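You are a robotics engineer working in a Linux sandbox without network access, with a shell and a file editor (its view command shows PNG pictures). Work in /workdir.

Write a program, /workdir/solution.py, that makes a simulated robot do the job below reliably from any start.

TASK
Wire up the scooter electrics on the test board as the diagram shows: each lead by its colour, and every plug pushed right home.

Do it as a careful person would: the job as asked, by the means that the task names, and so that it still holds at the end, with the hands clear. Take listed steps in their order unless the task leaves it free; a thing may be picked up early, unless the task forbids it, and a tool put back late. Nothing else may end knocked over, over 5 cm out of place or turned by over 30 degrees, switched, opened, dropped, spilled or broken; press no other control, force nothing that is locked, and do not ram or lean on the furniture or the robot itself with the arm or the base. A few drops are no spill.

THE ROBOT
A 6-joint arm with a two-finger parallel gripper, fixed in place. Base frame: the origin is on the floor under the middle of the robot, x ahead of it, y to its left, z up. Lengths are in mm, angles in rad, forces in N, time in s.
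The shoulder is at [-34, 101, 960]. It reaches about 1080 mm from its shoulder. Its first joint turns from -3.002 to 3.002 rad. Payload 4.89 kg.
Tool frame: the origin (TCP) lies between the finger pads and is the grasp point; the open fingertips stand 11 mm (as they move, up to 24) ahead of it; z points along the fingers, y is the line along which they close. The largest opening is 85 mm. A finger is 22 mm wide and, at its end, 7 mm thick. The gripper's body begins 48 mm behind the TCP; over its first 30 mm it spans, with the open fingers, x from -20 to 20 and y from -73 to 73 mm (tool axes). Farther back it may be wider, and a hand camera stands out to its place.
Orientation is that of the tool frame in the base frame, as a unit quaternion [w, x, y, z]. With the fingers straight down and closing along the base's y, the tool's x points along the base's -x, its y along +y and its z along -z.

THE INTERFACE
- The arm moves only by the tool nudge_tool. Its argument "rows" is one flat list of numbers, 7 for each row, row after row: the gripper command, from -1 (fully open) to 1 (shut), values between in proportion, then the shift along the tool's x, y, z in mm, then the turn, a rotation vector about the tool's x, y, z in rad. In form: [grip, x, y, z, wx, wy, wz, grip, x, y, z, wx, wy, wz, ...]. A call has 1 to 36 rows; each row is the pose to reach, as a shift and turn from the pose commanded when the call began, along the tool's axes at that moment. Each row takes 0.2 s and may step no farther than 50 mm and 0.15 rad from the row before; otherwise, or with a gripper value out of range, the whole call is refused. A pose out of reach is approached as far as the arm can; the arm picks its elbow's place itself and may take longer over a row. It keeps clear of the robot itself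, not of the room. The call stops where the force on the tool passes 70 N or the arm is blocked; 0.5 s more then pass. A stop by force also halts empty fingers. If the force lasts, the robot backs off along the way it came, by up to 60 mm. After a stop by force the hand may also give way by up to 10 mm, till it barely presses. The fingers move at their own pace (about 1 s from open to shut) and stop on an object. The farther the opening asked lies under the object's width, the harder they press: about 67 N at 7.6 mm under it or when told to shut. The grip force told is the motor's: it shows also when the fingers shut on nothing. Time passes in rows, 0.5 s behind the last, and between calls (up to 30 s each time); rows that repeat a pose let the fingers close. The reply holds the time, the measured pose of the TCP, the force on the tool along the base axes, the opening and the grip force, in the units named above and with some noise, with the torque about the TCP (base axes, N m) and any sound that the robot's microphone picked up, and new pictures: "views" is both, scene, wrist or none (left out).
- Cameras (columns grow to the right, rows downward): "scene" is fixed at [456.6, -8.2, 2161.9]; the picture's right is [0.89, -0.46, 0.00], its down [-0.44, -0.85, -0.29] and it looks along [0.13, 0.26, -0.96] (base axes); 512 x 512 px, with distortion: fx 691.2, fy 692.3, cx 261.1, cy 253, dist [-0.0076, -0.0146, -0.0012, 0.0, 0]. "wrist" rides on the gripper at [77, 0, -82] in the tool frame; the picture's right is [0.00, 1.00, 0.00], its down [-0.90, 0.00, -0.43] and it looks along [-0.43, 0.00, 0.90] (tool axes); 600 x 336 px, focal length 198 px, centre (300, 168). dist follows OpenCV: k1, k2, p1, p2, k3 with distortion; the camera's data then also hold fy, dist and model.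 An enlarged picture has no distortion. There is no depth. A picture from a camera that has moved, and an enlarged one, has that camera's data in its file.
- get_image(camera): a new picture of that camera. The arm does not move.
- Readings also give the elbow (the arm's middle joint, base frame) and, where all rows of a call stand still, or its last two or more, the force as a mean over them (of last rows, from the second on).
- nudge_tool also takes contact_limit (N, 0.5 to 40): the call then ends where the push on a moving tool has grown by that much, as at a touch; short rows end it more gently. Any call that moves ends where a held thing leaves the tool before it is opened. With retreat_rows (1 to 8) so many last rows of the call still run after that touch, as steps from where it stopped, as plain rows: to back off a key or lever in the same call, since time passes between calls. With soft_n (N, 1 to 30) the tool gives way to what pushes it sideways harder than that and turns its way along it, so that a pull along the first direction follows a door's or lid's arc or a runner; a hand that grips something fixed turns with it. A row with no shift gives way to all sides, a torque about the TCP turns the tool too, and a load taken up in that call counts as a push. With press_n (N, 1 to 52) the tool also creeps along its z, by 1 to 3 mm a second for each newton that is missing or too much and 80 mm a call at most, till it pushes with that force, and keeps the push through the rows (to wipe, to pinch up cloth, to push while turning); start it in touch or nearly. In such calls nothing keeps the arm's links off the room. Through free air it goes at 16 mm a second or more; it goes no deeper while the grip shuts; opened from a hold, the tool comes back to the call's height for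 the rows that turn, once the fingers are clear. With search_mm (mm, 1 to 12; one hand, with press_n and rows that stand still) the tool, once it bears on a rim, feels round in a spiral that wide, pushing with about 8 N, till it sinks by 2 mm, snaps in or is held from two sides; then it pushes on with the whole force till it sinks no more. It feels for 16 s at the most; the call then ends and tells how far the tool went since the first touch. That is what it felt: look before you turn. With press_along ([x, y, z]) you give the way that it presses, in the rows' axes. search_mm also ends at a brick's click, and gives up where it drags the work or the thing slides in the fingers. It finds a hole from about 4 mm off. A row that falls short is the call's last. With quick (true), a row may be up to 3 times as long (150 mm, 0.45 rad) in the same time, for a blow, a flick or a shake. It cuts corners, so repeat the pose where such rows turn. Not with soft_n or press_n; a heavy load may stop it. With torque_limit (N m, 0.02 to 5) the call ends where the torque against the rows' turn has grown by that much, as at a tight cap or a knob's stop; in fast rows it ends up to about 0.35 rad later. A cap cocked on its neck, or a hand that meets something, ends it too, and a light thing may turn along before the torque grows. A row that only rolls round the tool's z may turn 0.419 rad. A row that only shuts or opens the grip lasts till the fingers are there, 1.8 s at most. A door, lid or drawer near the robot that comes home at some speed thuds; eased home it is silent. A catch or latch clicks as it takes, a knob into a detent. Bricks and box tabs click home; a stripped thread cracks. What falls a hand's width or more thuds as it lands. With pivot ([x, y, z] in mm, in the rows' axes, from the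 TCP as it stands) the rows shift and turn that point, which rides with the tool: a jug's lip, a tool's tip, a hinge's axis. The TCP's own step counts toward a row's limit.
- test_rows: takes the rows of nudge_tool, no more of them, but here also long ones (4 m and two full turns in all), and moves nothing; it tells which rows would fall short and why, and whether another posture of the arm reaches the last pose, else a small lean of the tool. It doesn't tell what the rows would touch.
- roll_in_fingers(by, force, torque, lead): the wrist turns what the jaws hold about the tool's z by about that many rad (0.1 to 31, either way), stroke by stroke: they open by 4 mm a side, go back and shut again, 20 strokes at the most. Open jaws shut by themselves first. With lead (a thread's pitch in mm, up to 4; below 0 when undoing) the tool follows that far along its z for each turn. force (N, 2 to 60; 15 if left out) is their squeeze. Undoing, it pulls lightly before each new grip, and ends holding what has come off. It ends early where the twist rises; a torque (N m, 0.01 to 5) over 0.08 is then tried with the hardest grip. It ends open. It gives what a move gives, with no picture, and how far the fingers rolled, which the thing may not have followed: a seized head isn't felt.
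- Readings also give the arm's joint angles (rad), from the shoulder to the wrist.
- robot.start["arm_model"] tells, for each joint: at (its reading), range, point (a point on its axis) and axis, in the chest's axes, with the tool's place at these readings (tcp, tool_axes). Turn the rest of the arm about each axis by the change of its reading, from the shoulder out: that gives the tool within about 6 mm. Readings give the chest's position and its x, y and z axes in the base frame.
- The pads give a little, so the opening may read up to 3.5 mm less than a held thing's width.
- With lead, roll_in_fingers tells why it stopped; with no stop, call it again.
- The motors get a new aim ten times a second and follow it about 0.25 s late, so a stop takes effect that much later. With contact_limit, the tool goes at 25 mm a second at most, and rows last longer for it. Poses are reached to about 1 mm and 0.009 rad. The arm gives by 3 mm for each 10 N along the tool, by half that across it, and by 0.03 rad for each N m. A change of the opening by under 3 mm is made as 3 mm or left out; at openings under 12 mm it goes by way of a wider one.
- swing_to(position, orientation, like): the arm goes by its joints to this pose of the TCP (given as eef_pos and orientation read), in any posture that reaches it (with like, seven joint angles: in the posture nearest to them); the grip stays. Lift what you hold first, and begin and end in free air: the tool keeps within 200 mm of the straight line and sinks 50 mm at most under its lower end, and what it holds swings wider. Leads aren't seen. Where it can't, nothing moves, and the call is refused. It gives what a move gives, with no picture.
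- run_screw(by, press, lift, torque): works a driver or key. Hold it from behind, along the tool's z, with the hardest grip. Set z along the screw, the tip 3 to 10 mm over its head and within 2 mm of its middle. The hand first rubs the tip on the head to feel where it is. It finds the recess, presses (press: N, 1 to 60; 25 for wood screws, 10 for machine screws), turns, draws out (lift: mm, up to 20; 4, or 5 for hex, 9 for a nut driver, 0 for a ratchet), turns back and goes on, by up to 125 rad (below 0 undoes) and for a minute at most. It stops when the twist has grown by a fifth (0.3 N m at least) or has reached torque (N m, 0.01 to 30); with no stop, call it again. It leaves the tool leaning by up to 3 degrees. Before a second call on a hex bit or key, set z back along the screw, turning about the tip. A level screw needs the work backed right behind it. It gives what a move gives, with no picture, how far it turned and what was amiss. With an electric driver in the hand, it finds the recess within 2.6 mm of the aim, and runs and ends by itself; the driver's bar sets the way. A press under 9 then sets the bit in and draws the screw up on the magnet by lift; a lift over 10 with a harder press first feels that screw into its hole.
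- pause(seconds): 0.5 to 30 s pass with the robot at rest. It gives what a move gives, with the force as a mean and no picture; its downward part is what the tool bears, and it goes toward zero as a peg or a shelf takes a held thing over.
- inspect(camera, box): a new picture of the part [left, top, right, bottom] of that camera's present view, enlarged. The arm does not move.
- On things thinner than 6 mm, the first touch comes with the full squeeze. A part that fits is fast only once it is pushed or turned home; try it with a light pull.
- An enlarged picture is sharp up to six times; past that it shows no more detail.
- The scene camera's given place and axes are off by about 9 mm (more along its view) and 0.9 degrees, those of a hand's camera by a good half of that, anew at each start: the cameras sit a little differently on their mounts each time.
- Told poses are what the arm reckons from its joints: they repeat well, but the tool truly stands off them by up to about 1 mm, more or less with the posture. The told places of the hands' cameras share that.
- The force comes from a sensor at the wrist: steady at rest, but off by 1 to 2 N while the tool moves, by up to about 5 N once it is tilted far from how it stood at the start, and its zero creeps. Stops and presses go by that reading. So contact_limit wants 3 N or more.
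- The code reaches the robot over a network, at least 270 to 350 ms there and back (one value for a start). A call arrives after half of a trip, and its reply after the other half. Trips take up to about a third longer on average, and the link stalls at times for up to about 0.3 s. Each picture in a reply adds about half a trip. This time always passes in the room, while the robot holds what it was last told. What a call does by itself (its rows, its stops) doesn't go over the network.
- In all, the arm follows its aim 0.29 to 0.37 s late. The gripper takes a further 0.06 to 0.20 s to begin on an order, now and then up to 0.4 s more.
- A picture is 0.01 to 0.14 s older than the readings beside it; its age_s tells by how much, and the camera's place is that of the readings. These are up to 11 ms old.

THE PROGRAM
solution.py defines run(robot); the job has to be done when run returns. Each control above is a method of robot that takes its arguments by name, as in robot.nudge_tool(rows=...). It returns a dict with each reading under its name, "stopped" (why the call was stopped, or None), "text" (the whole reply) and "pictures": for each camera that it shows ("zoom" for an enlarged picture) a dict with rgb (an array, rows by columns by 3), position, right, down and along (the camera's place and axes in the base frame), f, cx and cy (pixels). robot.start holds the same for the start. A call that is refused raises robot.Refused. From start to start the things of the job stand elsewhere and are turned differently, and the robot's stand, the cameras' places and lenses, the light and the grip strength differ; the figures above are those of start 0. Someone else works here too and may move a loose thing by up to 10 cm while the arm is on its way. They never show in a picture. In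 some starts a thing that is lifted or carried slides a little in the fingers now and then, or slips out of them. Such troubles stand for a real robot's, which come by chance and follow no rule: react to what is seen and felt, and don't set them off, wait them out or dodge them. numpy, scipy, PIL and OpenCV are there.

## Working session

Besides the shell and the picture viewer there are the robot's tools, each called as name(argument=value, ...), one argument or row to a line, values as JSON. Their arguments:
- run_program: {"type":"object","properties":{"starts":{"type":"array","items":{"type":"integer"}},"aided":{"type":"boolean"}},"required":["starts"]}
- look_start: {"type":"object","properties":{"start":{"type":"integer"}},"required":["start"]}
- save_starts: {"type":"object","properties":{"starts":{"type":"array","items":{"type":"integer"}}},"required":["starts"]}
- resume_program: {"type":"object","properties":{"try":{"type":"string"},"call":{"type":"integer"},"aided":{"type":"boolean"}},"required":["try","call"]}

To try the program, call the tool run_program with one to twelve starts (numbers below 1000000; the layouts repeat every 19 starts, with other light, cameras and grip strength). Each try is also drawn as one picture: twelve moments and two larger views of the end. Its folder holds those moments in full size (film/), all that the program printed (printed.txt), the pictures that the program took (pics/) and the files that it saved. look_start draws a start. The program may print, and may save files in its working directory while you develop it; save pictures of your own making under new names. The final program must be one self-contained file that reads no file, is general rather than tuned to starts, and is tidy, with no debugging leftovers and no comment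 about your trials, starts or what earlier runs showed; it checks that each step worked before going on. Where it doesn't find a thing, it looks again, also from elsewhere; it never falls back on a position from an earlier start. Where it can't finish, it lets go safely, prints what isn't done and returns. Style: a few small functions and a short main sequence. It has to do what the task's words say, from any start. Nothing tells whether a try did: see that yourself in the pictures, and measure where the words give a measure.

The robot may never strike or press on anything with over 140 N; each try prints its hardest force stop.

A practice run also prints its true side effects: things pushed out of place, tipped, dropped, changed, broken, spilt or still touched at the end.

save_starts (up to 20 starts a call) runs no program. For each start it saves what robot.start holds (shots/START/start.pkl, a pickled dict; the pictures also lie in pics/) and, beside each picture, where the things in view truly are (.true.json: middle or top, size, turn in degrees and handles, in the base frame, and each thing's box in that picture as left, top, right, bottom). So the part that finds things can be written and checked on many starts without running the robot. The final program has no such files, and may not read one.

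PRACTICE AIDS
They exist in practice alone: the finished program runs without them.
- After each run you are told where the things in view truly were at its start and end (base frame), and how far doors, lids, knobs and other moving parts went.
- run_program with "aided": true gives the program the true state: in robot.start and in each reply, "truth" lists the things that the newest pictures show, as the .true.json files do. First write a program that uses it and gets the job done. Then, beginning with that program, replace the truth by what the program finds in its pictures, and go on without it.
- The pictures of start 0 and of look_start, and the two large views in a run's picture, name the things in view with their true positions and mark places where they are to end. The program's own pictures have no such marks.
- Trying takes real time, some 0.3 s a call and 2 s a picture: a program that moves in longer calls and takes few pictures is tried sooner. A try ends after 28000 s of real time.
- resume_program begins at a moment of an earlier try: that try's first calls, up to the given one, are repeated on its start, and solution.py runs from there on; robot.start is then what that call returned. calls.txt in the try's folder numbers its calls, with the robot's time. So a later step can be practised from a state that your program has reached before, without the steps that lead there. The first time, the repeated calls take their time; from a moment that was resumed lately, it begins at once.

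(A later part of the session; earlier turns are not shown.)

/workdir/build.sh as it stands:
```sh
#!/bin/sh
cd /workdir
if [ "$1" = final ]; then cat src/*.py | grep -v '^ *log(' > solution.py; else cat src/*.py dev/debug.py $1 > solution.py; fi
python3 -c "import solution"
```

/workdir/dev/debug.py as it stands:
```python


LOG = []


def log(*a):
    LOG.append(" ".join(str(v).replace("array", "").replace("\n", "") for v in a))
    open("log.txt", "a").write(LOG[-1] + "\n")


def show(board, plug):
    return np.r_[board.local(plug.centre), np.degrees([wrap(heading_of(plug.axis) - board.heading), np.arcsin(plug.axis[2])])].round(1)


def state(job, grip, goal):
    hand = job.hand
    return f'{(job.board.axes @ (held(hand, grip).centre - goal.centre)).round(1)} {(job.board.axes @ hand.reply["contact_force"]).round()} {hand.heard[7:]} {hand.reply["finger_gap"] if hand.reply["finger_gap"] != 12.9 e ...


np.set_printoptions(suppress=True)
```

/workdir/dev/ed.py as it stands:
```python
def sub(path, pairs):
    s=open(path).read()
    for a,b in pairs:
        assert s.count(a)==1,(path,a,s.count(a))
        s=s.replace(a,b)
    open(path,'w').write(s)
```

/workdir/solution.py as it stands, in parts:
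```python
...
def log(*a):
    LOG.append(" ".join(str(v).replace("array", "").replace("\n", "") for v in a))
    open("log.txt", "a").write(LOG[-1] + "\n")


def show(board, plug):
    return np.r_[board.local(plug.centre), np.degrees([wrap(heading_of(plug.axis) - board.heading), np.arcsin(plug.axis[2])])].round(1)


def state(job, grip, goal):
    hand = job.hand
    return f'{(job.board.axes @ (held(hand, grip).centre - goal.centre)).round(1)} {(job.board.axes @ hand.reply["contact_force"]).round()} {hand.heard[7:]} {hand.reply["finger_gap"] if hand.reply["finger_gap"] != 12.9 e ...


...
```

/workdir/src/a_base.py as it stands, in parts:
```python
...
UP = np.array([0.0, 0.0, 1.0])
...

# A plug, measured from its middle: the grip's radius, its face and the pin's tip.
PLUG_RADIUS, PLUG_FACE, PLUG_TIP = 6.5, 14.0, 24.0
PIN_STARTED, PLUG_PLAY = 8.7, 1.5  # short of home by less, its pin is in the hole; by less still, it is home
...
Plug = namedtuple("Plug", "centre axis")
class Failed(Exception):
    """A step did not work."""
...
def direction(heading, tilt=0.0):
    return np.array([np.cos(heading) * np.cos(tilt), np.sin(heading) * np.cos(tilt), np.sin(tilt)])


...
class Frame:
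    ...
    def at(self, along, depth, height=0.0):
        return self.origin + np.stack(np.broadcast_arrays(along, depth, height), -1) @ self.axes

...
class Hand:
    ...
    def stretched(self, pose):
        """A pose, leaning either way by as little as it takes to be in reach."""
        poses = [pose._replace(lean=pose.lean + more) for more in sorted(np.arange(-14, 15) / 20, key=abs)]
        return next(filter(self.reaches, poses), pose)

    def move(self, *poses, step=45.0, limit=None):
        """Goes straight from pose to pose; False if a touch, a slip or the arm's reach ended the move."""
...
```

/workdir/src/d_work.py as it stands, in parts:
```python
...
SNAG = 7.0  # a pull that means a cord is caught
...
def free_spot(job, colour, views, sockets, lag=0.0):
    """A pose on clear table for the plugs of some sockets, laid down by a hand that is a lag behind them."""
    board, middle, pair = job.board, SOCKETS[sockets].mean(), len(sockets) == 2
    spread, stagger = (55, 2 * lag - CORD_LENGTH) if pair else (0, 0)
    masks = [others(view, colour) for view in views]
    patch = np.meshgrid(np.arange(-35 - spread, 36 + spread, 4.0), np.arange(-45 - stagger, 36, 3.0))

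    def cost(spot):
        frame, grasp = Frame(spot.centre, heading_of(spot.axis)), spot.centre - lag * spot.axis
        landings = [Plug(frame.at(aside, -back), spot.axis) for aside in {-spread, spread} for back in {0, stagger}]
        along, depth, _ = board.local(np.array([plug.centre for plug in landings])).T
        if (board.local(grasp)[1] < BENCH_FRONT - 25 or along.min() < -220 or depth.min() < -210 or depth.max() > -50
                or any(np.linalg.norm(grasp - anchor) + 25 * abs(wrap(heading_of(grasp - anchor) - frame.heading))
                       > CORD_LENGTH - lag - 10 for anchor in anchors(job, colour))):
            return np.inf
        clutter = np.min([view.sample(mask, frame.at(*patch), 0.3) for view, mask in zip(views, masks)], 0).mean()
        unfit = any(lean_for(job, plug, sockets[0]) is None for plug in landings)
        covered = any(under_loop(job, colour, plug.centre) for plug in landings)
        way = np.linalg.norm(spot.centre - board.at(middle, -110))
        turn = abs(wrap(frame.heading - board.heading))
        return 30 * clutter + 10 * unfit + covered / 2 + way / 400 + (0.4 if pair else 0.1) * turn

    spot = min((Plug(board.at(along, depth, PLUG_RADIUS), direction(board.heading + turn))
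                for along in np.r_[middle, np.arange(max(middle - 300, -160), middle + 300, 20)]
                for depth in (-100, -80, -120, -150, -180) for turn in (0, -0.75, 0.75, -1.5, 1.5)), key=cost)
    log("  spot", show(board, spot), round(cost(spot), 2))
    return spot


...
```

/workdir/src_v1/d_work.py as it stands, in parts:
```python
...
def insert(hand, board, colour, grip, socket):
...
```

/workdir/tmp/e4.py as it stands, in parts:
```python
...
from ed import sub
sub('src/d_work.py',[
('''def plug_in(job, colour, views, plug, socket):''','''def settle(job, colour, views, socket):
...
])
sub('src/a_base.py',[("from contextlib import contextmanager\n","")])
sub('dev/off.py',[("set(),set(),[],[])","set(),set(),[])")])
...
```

```bash
cd /workdir; ./build.sh final; sed -n '/^# -* planning/,$p' solution.py; python3 - <<'E'
import re,ast
s=open('/workdir/solution.py').read()
t=ast.parse(s)
names=[n.name for n in ast.walk(t) if isinstance(n,(ast.FunctionDef,ast.ClassDef))]+re.findall(r'\b[A-Z][A-Z_]{2,}\b',s)
print('used once:',sorted({n for n in names if len(re.findall(r'\b'+n+r'\b',s))<2}))
print(len(s.splitlines()), 'log(' in s.replace('np.log(',''), 'show(' in s, 'state(' in s)
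E
```

```text
# ---------------------------------------------------------------- planning

# seated: sockets that are done; freed: leads known to lie under no other; holds: where cords were taken.
Job = namedtuple("Job", "hand board wiring seated freed holds")
GRIP_BACK = 2.5  # the fingers' middle lies this far behind the plug's
CARRY_HEIGHT, CARRY_DEPTH, TRAVEL_HEIGHT = 58.0, -85.0, 170.0
LOOP_DEPTH, CLEAR_DEPTH = -165.0, -195.0  # plugged-in leads hang out so far; clear of them and of the edge
STATIONS = (40, 200, 370, 540, 700)  # places along the board from which the table is looked over
SNAG = 7.0  # a pull that means a cord is caught


def home(board, socket):
    return Plug(board.at(SOCKETS[socket], -PLUG_FACE, SOCKET_HEIGHT), direction(board.heading))


def open_sockets(job, colour):
    return [socket for socket in job.wiring[colour] if socket not in job.seated]


def anchors(job, colour):
    return [home(job.board, socket).centre for socket in job.wiring[colour] if socket in job.seated]


def span_middle(job, colour):
    return SOCKETS[list(job.wiring[colour])].mean()


def grip_pose(plug, lean):
    """Where the tool stands to grip a plug low and by its middle."""
    heading = heading_of(plug.axis)
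    reach = FINGER_LENGTH + (FINGER_HALF_WIDTH * np.sin(lean) - PLUG_RADIUS + 0.6) / np.cos(lean)
    return Pose(plug.centre - GRIP_BACK * plug.axis - reach * tool_axes(heading, lean)[:, 2], heading, lean)


def fits(job, pose):
    """Whether the arm can take a pose, with the hand clear of the board."""
    along, depth, height = job.board.local(pose.position + HAND_CORNERS @ tool_axes(*pose[1:]).T).T
    hits = (along > -75) & (along < 795) & (depth > np.where(height < 15, -13, -3)) & (height < 140)
    cramped = np.linalg.norm((pose.position - job.hand.shoulder)[:2]) < ARM_FOLDED
    return not (hits.any() or cramped) and job.hand.reaches(pose) and abs(job.hand.wrist_angle(pose)) < WRIST_RANGE


def lean_for(job, plug, socket):
    """The least lean with which the hand can both take a plug and set it in a socket, or None."""
    return next((lean for lean in np.arange(LEAN, 0.52, 0.05) if fits(job, grip_pose(plug, lean))
                 and job.hand.reaches(grip_pose(home(job.board, socket), lean))), None)


def under_loop(job, colour, point):
    """Whether a point lies where another lead hangs from its sockets."""
    along, depth, _ = job.board.local(point)
    spans = [SOCKETS[list(ends)] for other, ends in job.wiring.items()
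             if other != colour and job.seated.issuperset(ends)]
    return any(np.hypot((along - span.mean()) / (np.ptp(span) / 2 + 20), depth / LOOP_DEPTH) < 1 for span in spans)


def next_end(job, colour, plugs, trailing):
    """A plug and its socket. The end that leads on the way goes first, so that the cord stays untwisted."""
    sockets = open_sockets(job, colour)
    plugs = sorted(plugs, key=lambda plug: job.board.local(plug.centre)[0])
    rightwards = SOCKETS[sockets].mean() > np.mean([job.board.local(plug.centre)[0] for plug in plugs])
    side = -1 if rightwards != trailing else 0
    return plugs[side], sockets[side]


def free_spot(job, colour, views, sockets, lag=0.0):
    """A pose on clear table for the plugs of some sockets, laid down by a hand that is a lag behind them."""
    board, middle, pair = job.board, SOCKETS[sockets].mean(), len(sockets) == 2
    spread, stagger = (55, 2 * lag - CORD_LENGTH) if pair else (0, 0)
    masks = [others(view, colour) for view in views]
    patch = np.meshgrid(np.arange(-35 - spread, 36 + spread, 4.0), np.arange(-45 - stagger, 36, 3.0))

    def cost(spot):
        frame, grasp = Frame(spot.centre, heading_of(spot.axis)), spot.centre - lag * spot.axis
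        landings = [Plug(frame.at(aside, -back), spot.axis) for aside in {-spread, spread} for back in {0, stagger}]
        along, depth, _ = board.local(np.array([plug.centre for plug in landings])).T
        if (board.local(grasp)[1] < BENCH_FRONT - 25 or along.min() < -220 or depth.min() < -210 or depth.max() > -50
                or any(np.linalg.norm(grasp - anchor) + 25 * abs(wrap(heading_of(grasp - anchor) - frame.heading))
                       > CORD_LENGTH - lag - 10 for anchor in anchors(job, colour))):
            return np.inf
        clutter = np.min([view.sample(mask, frame.at(*patch), 0.3) for view, mask in zip(views, masks)], 0).mean()
        unfit = any(lean_for(job, plug, sockets[0]) is None for plug in landings)
        covered = any(under_loop(job, colour, plug.centre) for plug in landings)
        way = np.linalg.norm(spot.centre - board.at(middle, -110))
        turn = abs(wrap(frame.heading - board.heading))
        return 30 * clutter + 10 * unfit + covered / 2 + way / 400 + (0.4 if pair else 0.1) * turn

    spot = min((Plug(board.at(along, depth, PLUG_RADIUS), direction(board.heading + turn))
                for along in np.r_[middle, np.arange(max(middle - 300, -160), middle + 300, 20)]
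                for depth in (-100, -80, -120, -150, -180) for turn in (0, -0.75, 0.75, -1.5, 1.5)), key=cost)
    return spot


# ---------------------------------------------------------------- looking for leads

def fly_to(job, pose):
    """Goes to a pose high over the table, first rising clear of the board and of the robot itself."""
    hand = job.hand
    along, depth, height = job.board.local(hand.position)
    clear = job.board.at(along, max(depth, CLEAR_DEPTH), max(height, TRAVEL_HEIGHT))
    if not hand.move(hand.shifted(clear - hand.position), pose):
        hand.move(pose)


def overview(job, along):
    target = job.board.at(along, -160)
    fly_to(job, job.hand.vantage(target, job.board.heading, 0.1, 330, 0.2))
    return job.hand.look(target, 1.5)


def table_grey(job):
    view = overview(job, 200)
    grid = table_grid(job.board, job.board.at(200, -130), 250, 100, 0, 4)
    return np.median(view.sample(view.picture["rgb"], grid).reshape(-1, 3), 0)


def find_plugs(job, colour):
    """Looks along the table until it has seen a lead's loose plugs from near: the views and the plugs."""
    board, wanted, views, plugs = job.board, len(open_sockets(job, colour)), [], []
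    for along in sorted(STATIONS, key=lambda along: abs(along - span_middle(job, colour))):
        views.append(overview(job, along))
        plugs += [plug for plug in spot_plugs(views[-1], colour, board, board.at(along, -150), 330, 160)
                  if abs(np.clip(board.local(plug.centre)[0], STATIONS[0], STATIONS[-1]) - along) < 150
                  and all(np.linalg.norm(plug.centre - known.centre) > 20 for known in plugs)]
        if len(plugs) >= wanted:
            break
    return views, plugs[:wanted]


def look_down(job, point, heading):
    fly_to(job, job.hand.vantage(point, heading, 0.0, 270, 0.05))
    return job.hand.look(point, 2.5)


def crowded(job, view, colour, plug):
    """Whether a cord crosses over a plug, or a plugged-in one is in the fingers' way down to it."""
    frame = Frame(plug.centre, heading_of(plug.axis))
    aside, along = np.meshgrid(np.arange(-20, 20.1, 1.0), np.arange(-17, 10, 1.0))
    fixed = others(view, colour, [other for other in job.wiring if anchors(job, other)])
    hanging = np.mean([view.sample(fixed, frame.at(aside, along - 0.2 * up, up)) for up in (-3, 12, 27)])
    beside = view.sample(view.mask(colour), frame.at(aside, along))[np.abs(aside) > 11].mean()
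    over = view.sample(others(view, colour), frame.at(aside, along + 4))[np.abs(aside) < 4].mean()
    return hanging > 0.03 or beside > 0.15 or over > 0.05


def examine(job, colour, plug, socket, insist):
    """Measures a loose plug from above and from behind, and makes sure that the fingers have room."""
    hand = job.hand
    heading = job.board.heading if lean_for(job, plug, socket) is None else heading_of(plug.axis)
    above = look_down(job, plug.centre, heading)
    plugs = spot_plugs(above, colour, job.board, plug.centre, 45, 45, 1.0) or [plug]
    centre, axis = min(plugs, key=lambda seen: np.linalg.norm(seen.centre - plug.centre))
    plug, _ = max((fit_plug([above], colour, Plug(centre, way), [5, 5, 0.3, 0.3, 0.01]) for way in (axis, -axis)),
                  key=lambda fit: fit[1])
    lean = lean_for(job, plug, socket)
    if lean is None or crowded(job, above, colour, plug) and not insist:
        raise Failed("the fingers cannot get at the plug")
    pose = grip_pose(plug, lean)
    hand.move(pose._replace(position=pose.position + 75 * UP - 35 * plug.axis))
    behind = hand.look(plug.centre - 10 * plug.axis, 2.8)
    plug, share = fit_plug([above, behind], colour, plug, [5, 5, 5, 0.3, 0.1])
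    if share < 0.65:
        raise Failed("the plug is not where it was seen")
    return plug


def plug_at(job, colour, socket):
    """The plug of a colour that stands in a socket, however deep, or None."""
    hand, goal = job.hand, home(job.board, socket)
    fly_to(job, hand.vantage(goal.centre, job.board.heading, 0.1, 230, 0.1))
    view = hand.look(goal.centre, 4)
    drooping = Plug(goal.centre - 5 * goal.axis - 2.5 * UP, direction(job.board.heading, 0.13))
    plug, share = max((fit_plug([view], colour, guess, [1, 4, 0.3, 0.1, 0.05]) for guess in (goal, drooping)),
                      key=lambda fit: fit[1])
    return plug if share > 0.45 else None


def is_home(job, plug):
    return plug is not None and job.board.local(plug.centre)[1] > -PLUG_FACE - PLUG_PLAY


# ---------------------------------------------------------------- handling plugs

def come_down(hand, pose, opening):
    """Lowers the open fingers gently round something."""
    hand.gap = opening
    hand.move(pose._replace(position=pose.position + 45 * UP))
    hand.move(pose, step=5, limit=5)
    if np.linalg.norm(hand.position - pose.position) > 4.5:
        raise Failed("the fingers met something on their way down")


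def shut_on(hand, least, most):
    """Shuts the fingers on something whose width lies between least and most."""
    if not least < hand.grip(SHUT) < most:
        raise Failed(f"the fingers shut to {hand.reply['finger_gap']} mm")


def pick(job, plug, socket):
    """Grips a plug and returns its pose in the tool's frame."""
    hand = job.hand
    sunk = max(PLUG_RADIUS - job.board.local(plug.centre)[2], 0)
    plug = Plug(plug.centre + sunk * UP, plug.axis if abs(plug.axis[2]) > 0.1 else direction(heading_of(plug.axis)))
    lean = lean_for(job, plug, socket)
    if lean is None:
        raise Failed("the fingers cannot get at the plug")
    come_down(hand, grip_pose(plug, lean), AJAR)
    shut_on(hand, 11.5, 14)
    return Plug((plug.centre - hand.position) @ hand.axes, plug.axis @ hand.axes)


def held(hand, grip):
    return Plug(hand.position + hand.axes @ grip.centre, hand.axes @ grip.axis)


def holding(grip, centre, heading):
    """The pose in which a held plug lies level with its middle at a point."""
    _, y, z = grip.axis
    heading, lean = heading - np.arcsin(y), np.arctan2(z, -grip.axis[0])
    return Pose(centre - tool_axes(heading, lean) @ grip.centre, heading, lean)


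def still_holds(hand):
    if hand.reply["finger_gap"] < 11:
        raise Failed("the plug slipped out of the fingers")


def set_down(job, grip, spot):
    """Lays the held plug on the table."""
    hand = job.hand
    hand.move(holding(grip, spot.centre + (CARRY_HEIGHT - PLUG_RADIUS) * UP, heading_of(spot.axis)),
              step=20, limit=2 * SNAG)
    hand.move(hand.shifted((PLUG_RADIUS - job.board.local(held(hand, grip).centre)[2]) * UP), step=5, limit=5)


def carry(job, grip, socket):
    """Brings the held plug in line with a socket; where its cord catches, lays it back."""
    hand, board, start = job.hand, job.board, held(job.hand, grip)
    along, depth, _ = board.local(start.centre)
    goal = home(board, socket)
    free = hand.move(holding(grip, board.at(along, min(depth, -45), CARRY_HEIGHT), heading_of(start.axis)),
                     holding(grip, board.at(SOCKETS[socket], CARRY_DEPTH, CARRY_HEIGHT), board.heading),
                     holding(grip, goal.centre - 22 * goal.axis, board.heading), step=20, limit=SNAG)
    still_holds(hand)
    if not free:
        set_down(job, grip, start)
        raise Failed("the cord caught on something")


def check_grip(job, colour, grip):
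    """Measures how the plug sits in the fingers; None if it has slid too far to be put in."""
    hand, plug = job.hand, held(job.hand, grip)
    view = hand.look(plug.centre - 4 * plug.axis, 3.8)
    seen, share = max((fit_plug([view], colour, Plug(plug.centre, direction(heading_of(plug.axis), tilt)),
                                [3, 2.5, 0.8, 0.015, 0.15], held=True) for tilt in (0, -0.25, 0.25)),
                      key=lambda fit: fit[1])
    grip = Plug((seen.centre - hand.position) @ hand.axes, seen.axis @ hand.axes)
    slid = abs((seen.centre - plug.centre) @ plug.axis)
    return grip if share > 0.55 and slid < 4 and 0.1 < holding(grip, seen.centre, 0).lean < 0.6 else None


def start_pin(job, grip, socket):
    """Sets the held plug's pin gently in a socket; returns how far the plug is still short of home."""
    hand, goal = job.hand, home(job.board, socket)
    hand.heard = ""
    hand.move(holding(grip, goal.centre - 14 * goal.axis, job.board.heading), step=4)
    hand.move(holding(grip, goal.centre - 4 * goal.axis, job.board.heading), step=1.5, limit=12)
    still_holds(hand)
    if (goal.centre - held(hand, grip).centre) @ goal.axis > PIN_STARTED:
        hand.feel_for_hole(goal.axis)
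        hand.ease_off(goal.axis)
    return (goal.centre - held(hand, grip).centre) @ goal.axis


def push_home(hand, way, short):
    """Pushes a plug that is so far short of home ever harder; True once it is heard to snap in."""
    end = hand.position @ way + short
    for force in (28, 40, 52):
        hand.move(hand.shifted((max(short, 0) + GIVE * force + 1) * way), step=1.5,
                  limit=force if force <= 40 else None)
        hand.ease_off(way)
        short = end - hand.position @ way
        if "snap" in hand.heard:
            return True
        still_holds(hand)
    return False


def let_go(job):
    """Opens the fingers and draws them back."""
    hand = job.hand
    if hand.gap == SHUT:
        hand.grip(AJAR)
    if job.board.local(hand.position)[2] < 100:
        back = -hand.axes[:, 2]
        hand.move(hand.shifted(15 * back), hand.shifted(40 * back), hand.shifted(85 * back), step=25)
    hand.gap = AJAR


def lay_back(job, colour, views, grip, socket):
    """Draws the held plug straight back from a socket and lays it on clear table."""
    job.hand.move(job.hand.shifted(-30 * direction(job.board.heading)), step=3)
    still_holds(job.hand)
    set_down(job, grip, free_spot(job, colour, views, [socket]))


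def settle(job, colour, views, socket):
    """Counts a socket as done if its plug is home, and takes out a plug that is not; False if it is empty."""
    plug = plug_at(job, colour, socket)
    if is_home(job, plug):
        job.seated.add(socket)
    elif plug is not None:
        lay_back(job, colour, views, pick(job, plug, socket), socket)
    return plug is not None


def plug_in(job, colour, views, plug, socket):
    """Takes a loose plug and pushes it home in a socket."""
    first_grip = pick(job, plug, socket)
    carry(job, first_grip, socket)
    job.freed.add(colour)
    grip = check_grip(job, colour, first_grip)
    short = np.inf if grip is None else start_pin(job, grip, socket)
    if short > PIN_STARTED:
        lay_back(job, colour, views, first_grip, socket)
        raise Failed("the pin did not go in")
    if not push_home(job.hand, direction(job.board.heading), short):
        let_go(job)
        settle(job, colour, views, socket)
        raise Failed("the plug was not heard to snap in")
    job.seated.add(socket)


# ---------------------------------------------------------------- handling cords

def choose_hold(job, colour, cord, ends):
    """Where to take a cord: by its middle, or close behind the plug if its other end is plugged in."""
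    points, headings, clearness = cord
    nearest = np.linalg.norm(points[:, None] - ends, axis=-1).min(1)
    overhang = BENCH_FRONT - job.board.local(points)[:, 1]
    tried = sum(np.linalg.norm(points - hold, axis=1) < 12 for hold in job.holds)
    costs = np.abs(nearest - (50 if anchors(job, colour) else 170)) - 50 * np.minimum(clearness, 0.75)
    for k in np.argsort(costs + 35 * (np.abs(overhang - 8) < 14) + 25 * tried + 300 * (nearest < 38)):
        for heading in sorted(headings[k] + np.array([0, np.pi]), key=lambda h: abs(wrap(h - job.board.heading))):
            for lean in (0.0, 0.25, 0.5):
                height = 0.5 + FINGER_HALF_WIDTH * np.sin(lean) - 14 * (overhang[k] > 22)
                tips = points[k] + (height - CORD_RADIUS) * UP
                pose = Pose(tips - FINGER_LENGTH * tool_axes(heading, lean)[:, 2], heading, lean)
                if fits(job, pose):
                    return points[k], pose
    raise Failed("the cord is out of the hand's reach")


def find_hold(job, colour, views, plugs):
    """Looks ever closer for a hold on a cord: its place, the hand's pose and the way to the nearest loose end."""
    board = job.board
    cord = spot_cord(views, colour, board, board.at(SOCKETS[-1] / 2, -180), 620, 180)
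    behind = (anchors(job, colour) or [board.at(SOCKETS[-1] / 2, -1e5)])[0]
    ends = [plug.centre for plug in plugs] or [max(cord[0], key=lambda point: np.linalg.norm(point - behind))]
    point, pose = choose_hold(job, colour, cord, ends)
    for reach in (85, 25):
        cord = spot_cord([look_down(job, point, board.heading)], colour, board, point, reach, reach)
        point, pose = choose_hold(job, colour, cord, ends)
    return point, pose, min(ends - point, key=np.linalg.norm)


def tow(job, colour, views, plugs, insist):
    """Lifts a lead by its cord until its loose plugs hang free, and trails them on to clear table."""
    hand, board, pair = job.hand, job.board, not anchors(job, colour)
    point, pose, ahead = find_hold(job, colour, views, plugs)
    lag = max(CORD_LENGTH + 10 - np.linalg.norm(ahead), 150) if pair else min(np.linalg.norm(ahead), 90)
    if lag > 200 and not insist:
        raise Failed("the cord's middle is not free")
    spot = free_spot(job, colour, views, open_sockets(job, colour), lag)
    heading = pose.heading + wrap(heading_of(spot.axis) - heading_of(ahead))
    if pair:
        heading = min(heading_of(spot.axis) + np.array([-np.pi, np.pi]) / 2,
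                      key=lambda h: abs(wrap(h - pose.heading)) + 2 * abs(wrap(h - board.heading)))
    job.holds.append(point)
    come_down(hand, pose, NARROW)
    shut_on(hand, 0.5, 4.5)
    tip = spot.centre + 30 * spot.axis + (FINGER_LENGTH - PLUG_RADIUS + 5) * UP
    arc = [Pose(tip + (lag + 30) * direction(heading_of(-spot.axis), angle), heading, pose.lean)
           for angle in np.linspace(np.pi / 2, 0, 7)]
    lifted = board.at(board.local(point)[0], CLEAR_DEPTH, lag + 85) if pair else arc[0].position
    if not hand.move(hand.stretched(pose._replace(position=lifted)), step=20, limit=SNAG):
        hand.move(pose, step=20, limit=SNAG)
        raise Failed("the cord caught on something")
    job.freed.add(colour)
    hand.move(hand.stretched(arc[0]._replace(position=arc[0].position + 30 * pair * UP)), step=25)
    if not hand.move(*map(hand.stretched, arc), step=20):
        hand.move(hand.shifted((arc[-1].position - hand.position) * UP), step=20, limit=SNAG)
    hand.grip(OPEN if pair else AJAR)  # a loop may spring up and lodge on a finger that stays near


# ---------------------------------------------------------------- the job

def advance(job, colour, attempt):
    """Plugs in one end of a lead, or lays the lead where that can be done.

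    After setbacks it takes the other end or lays the lead elsewhere, and in the end is less choosy."""
    views, plugs = find_plugs(job, colour)
    sockets = open_sockets(job, colour)
    if len(plugs) < len(sockets) and any(settle(job, colour, views, socket) for socket in sockets):
        return
    insist = attempt > 5
    covered = colour not in job.freed and any(under_loop(job, colour, plug.centre) for plug in plugs)
    if not plugs or attempt % 3 == 2 or covered and not insist:
        tow(job, colour, views, plugs, insist)
    else:
        plug, socket = next_end(job, colour, plugs, trailing=attempt > 3 and attempt % 3 == 1)
        plug_in(job, colour, views, examine(job, colour, plug, socket, insist), socket)


def wire_one_end(job, colour):
    """Gets one more plug of a lead home; False if many attempts fail."""
    done = len(job.seated)
    for attempt in range(14):
        try:
            advance(job, colour, attempt)
        except (Failed, job.hand.robot.Refused) as trouble:
            print(f"Setback with the {colour} lead: {trouble}.")
        let_go(job)
        if len(job.seated) > done:
            return True
    return False


def check_sockets(job):
    """Goes over the sockets that count as done, and strikes off those whose plug is not right home."""
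    colours = {socket: colour for colour, ends in job.wiring.items() for socket in ends}
    for socket in sorted(job.seated):
        if not is_home(job, plug_at(job, colours[socket], socket)):
            job.seated.remove(socket)


def wire_board(job):
    """Wires the leads from the middle of the board outwards, and goes over what is left."""
    for _ in range(3):
        for colour in sorted(job.wiring, key=lambda colour: abs(span_middle(job, colour) - SOCKETS[-1] / 2)):
            while open_sockets(job, colour) and wire_one_end(job, colour):
                pass
        check_sockets(job)
        if len(job.seated) == len(SOCKETS):
            break


def run(robot):
    hand = Hand(robot)
    try:
        job = Job(hand, find_board(hand), {}, set(), set(), [])
        hand.grey = table_grey(job)
        job.wiring.update(read_diagram(hand, job.board))
        wire_board(job)
        overview(job, SOCKETS[-1] / 2)
    except (Failed, robot.Refused) as trouble:
        print(f"Not done: {trouble}.")
        return
    left = [colour for colour in job.wiring if open_sockets(job, colour)]
    print(f"Not done: these leads are not right home: {', '.join(left)}." if left else "All leads are plugged in.")
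used once: ['INTER_LINEAR', 'PLUG_TIP', 'run']
965 False False False
```

```bash
cd /workdir; cat > tmp/e5.py <<'E'
import sys; sys.path.insert(0,'dev')
from ed import sub
sub('src/d_work.py',[
('''    spot = min((Plug(board.at(along, depth, PLUG_RADIUS), direction(board.heading + turn))
''','''    return min((Plug(board.at(along, depth, PLUG_RADIUS), direction(board.heading + turn))
'''),
('''    log("  spot", show(board, spot), round(cost(spot), 2))
    return spot
''',''),
('''def still_holds(hand):
    if hand.reply["finger_gap"] < 11:
        raise Failed("the plug slipped out of the fingers")
''','''def still_holds(hand, least=11.0):
    if hand.reply["finger_gap"] < least:
        raise Failed("it slipped out of the fingers")
'''),
('''    if not hand.move(hand.stretched(pose._replace(position=lifted)), step=20, limit=SNAG):
''','''    if not hand.move(hand.stretched(pose._replace(position=lifted)), step=20, limit=SNAG):
        still_holds(hand, 0.5)
'''),
('''30 * pair * UP)), step=25)
''','''30 * pair * UP)), step=25)
    still_holds(hand, 0.5)
'''),
])
sub('src/a_base.py',[("# A plug, measured from its middle: the grip's radius, its face and the pin's tip.\nPLUG_RADIUS, PLUG_FACE, PLUG_TIP = 6.5, 14.0, 24.0","# A lead. A plug's face is measured from its middle.\nPLUG_RADIUS, PLUG_FACE = 6.5, 14.0")])
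E
python3 tmp/e5.py; grep -h "finger_gap\|shut to" runs/01[45]_*/log.txt | sort | uniq -c; ./build.sh final; cp solution.py tmp/final_a.py; md5sum solution.py
```

```text
     92   FAILED the fingers shut to 0.0 mm
      3   FAILED the fingers shut to 12.7 mm
      1   FAILED the fingers shut to 13.2 mm
cdee2816a29b27ec32738850cdb76b44  solution.py
```

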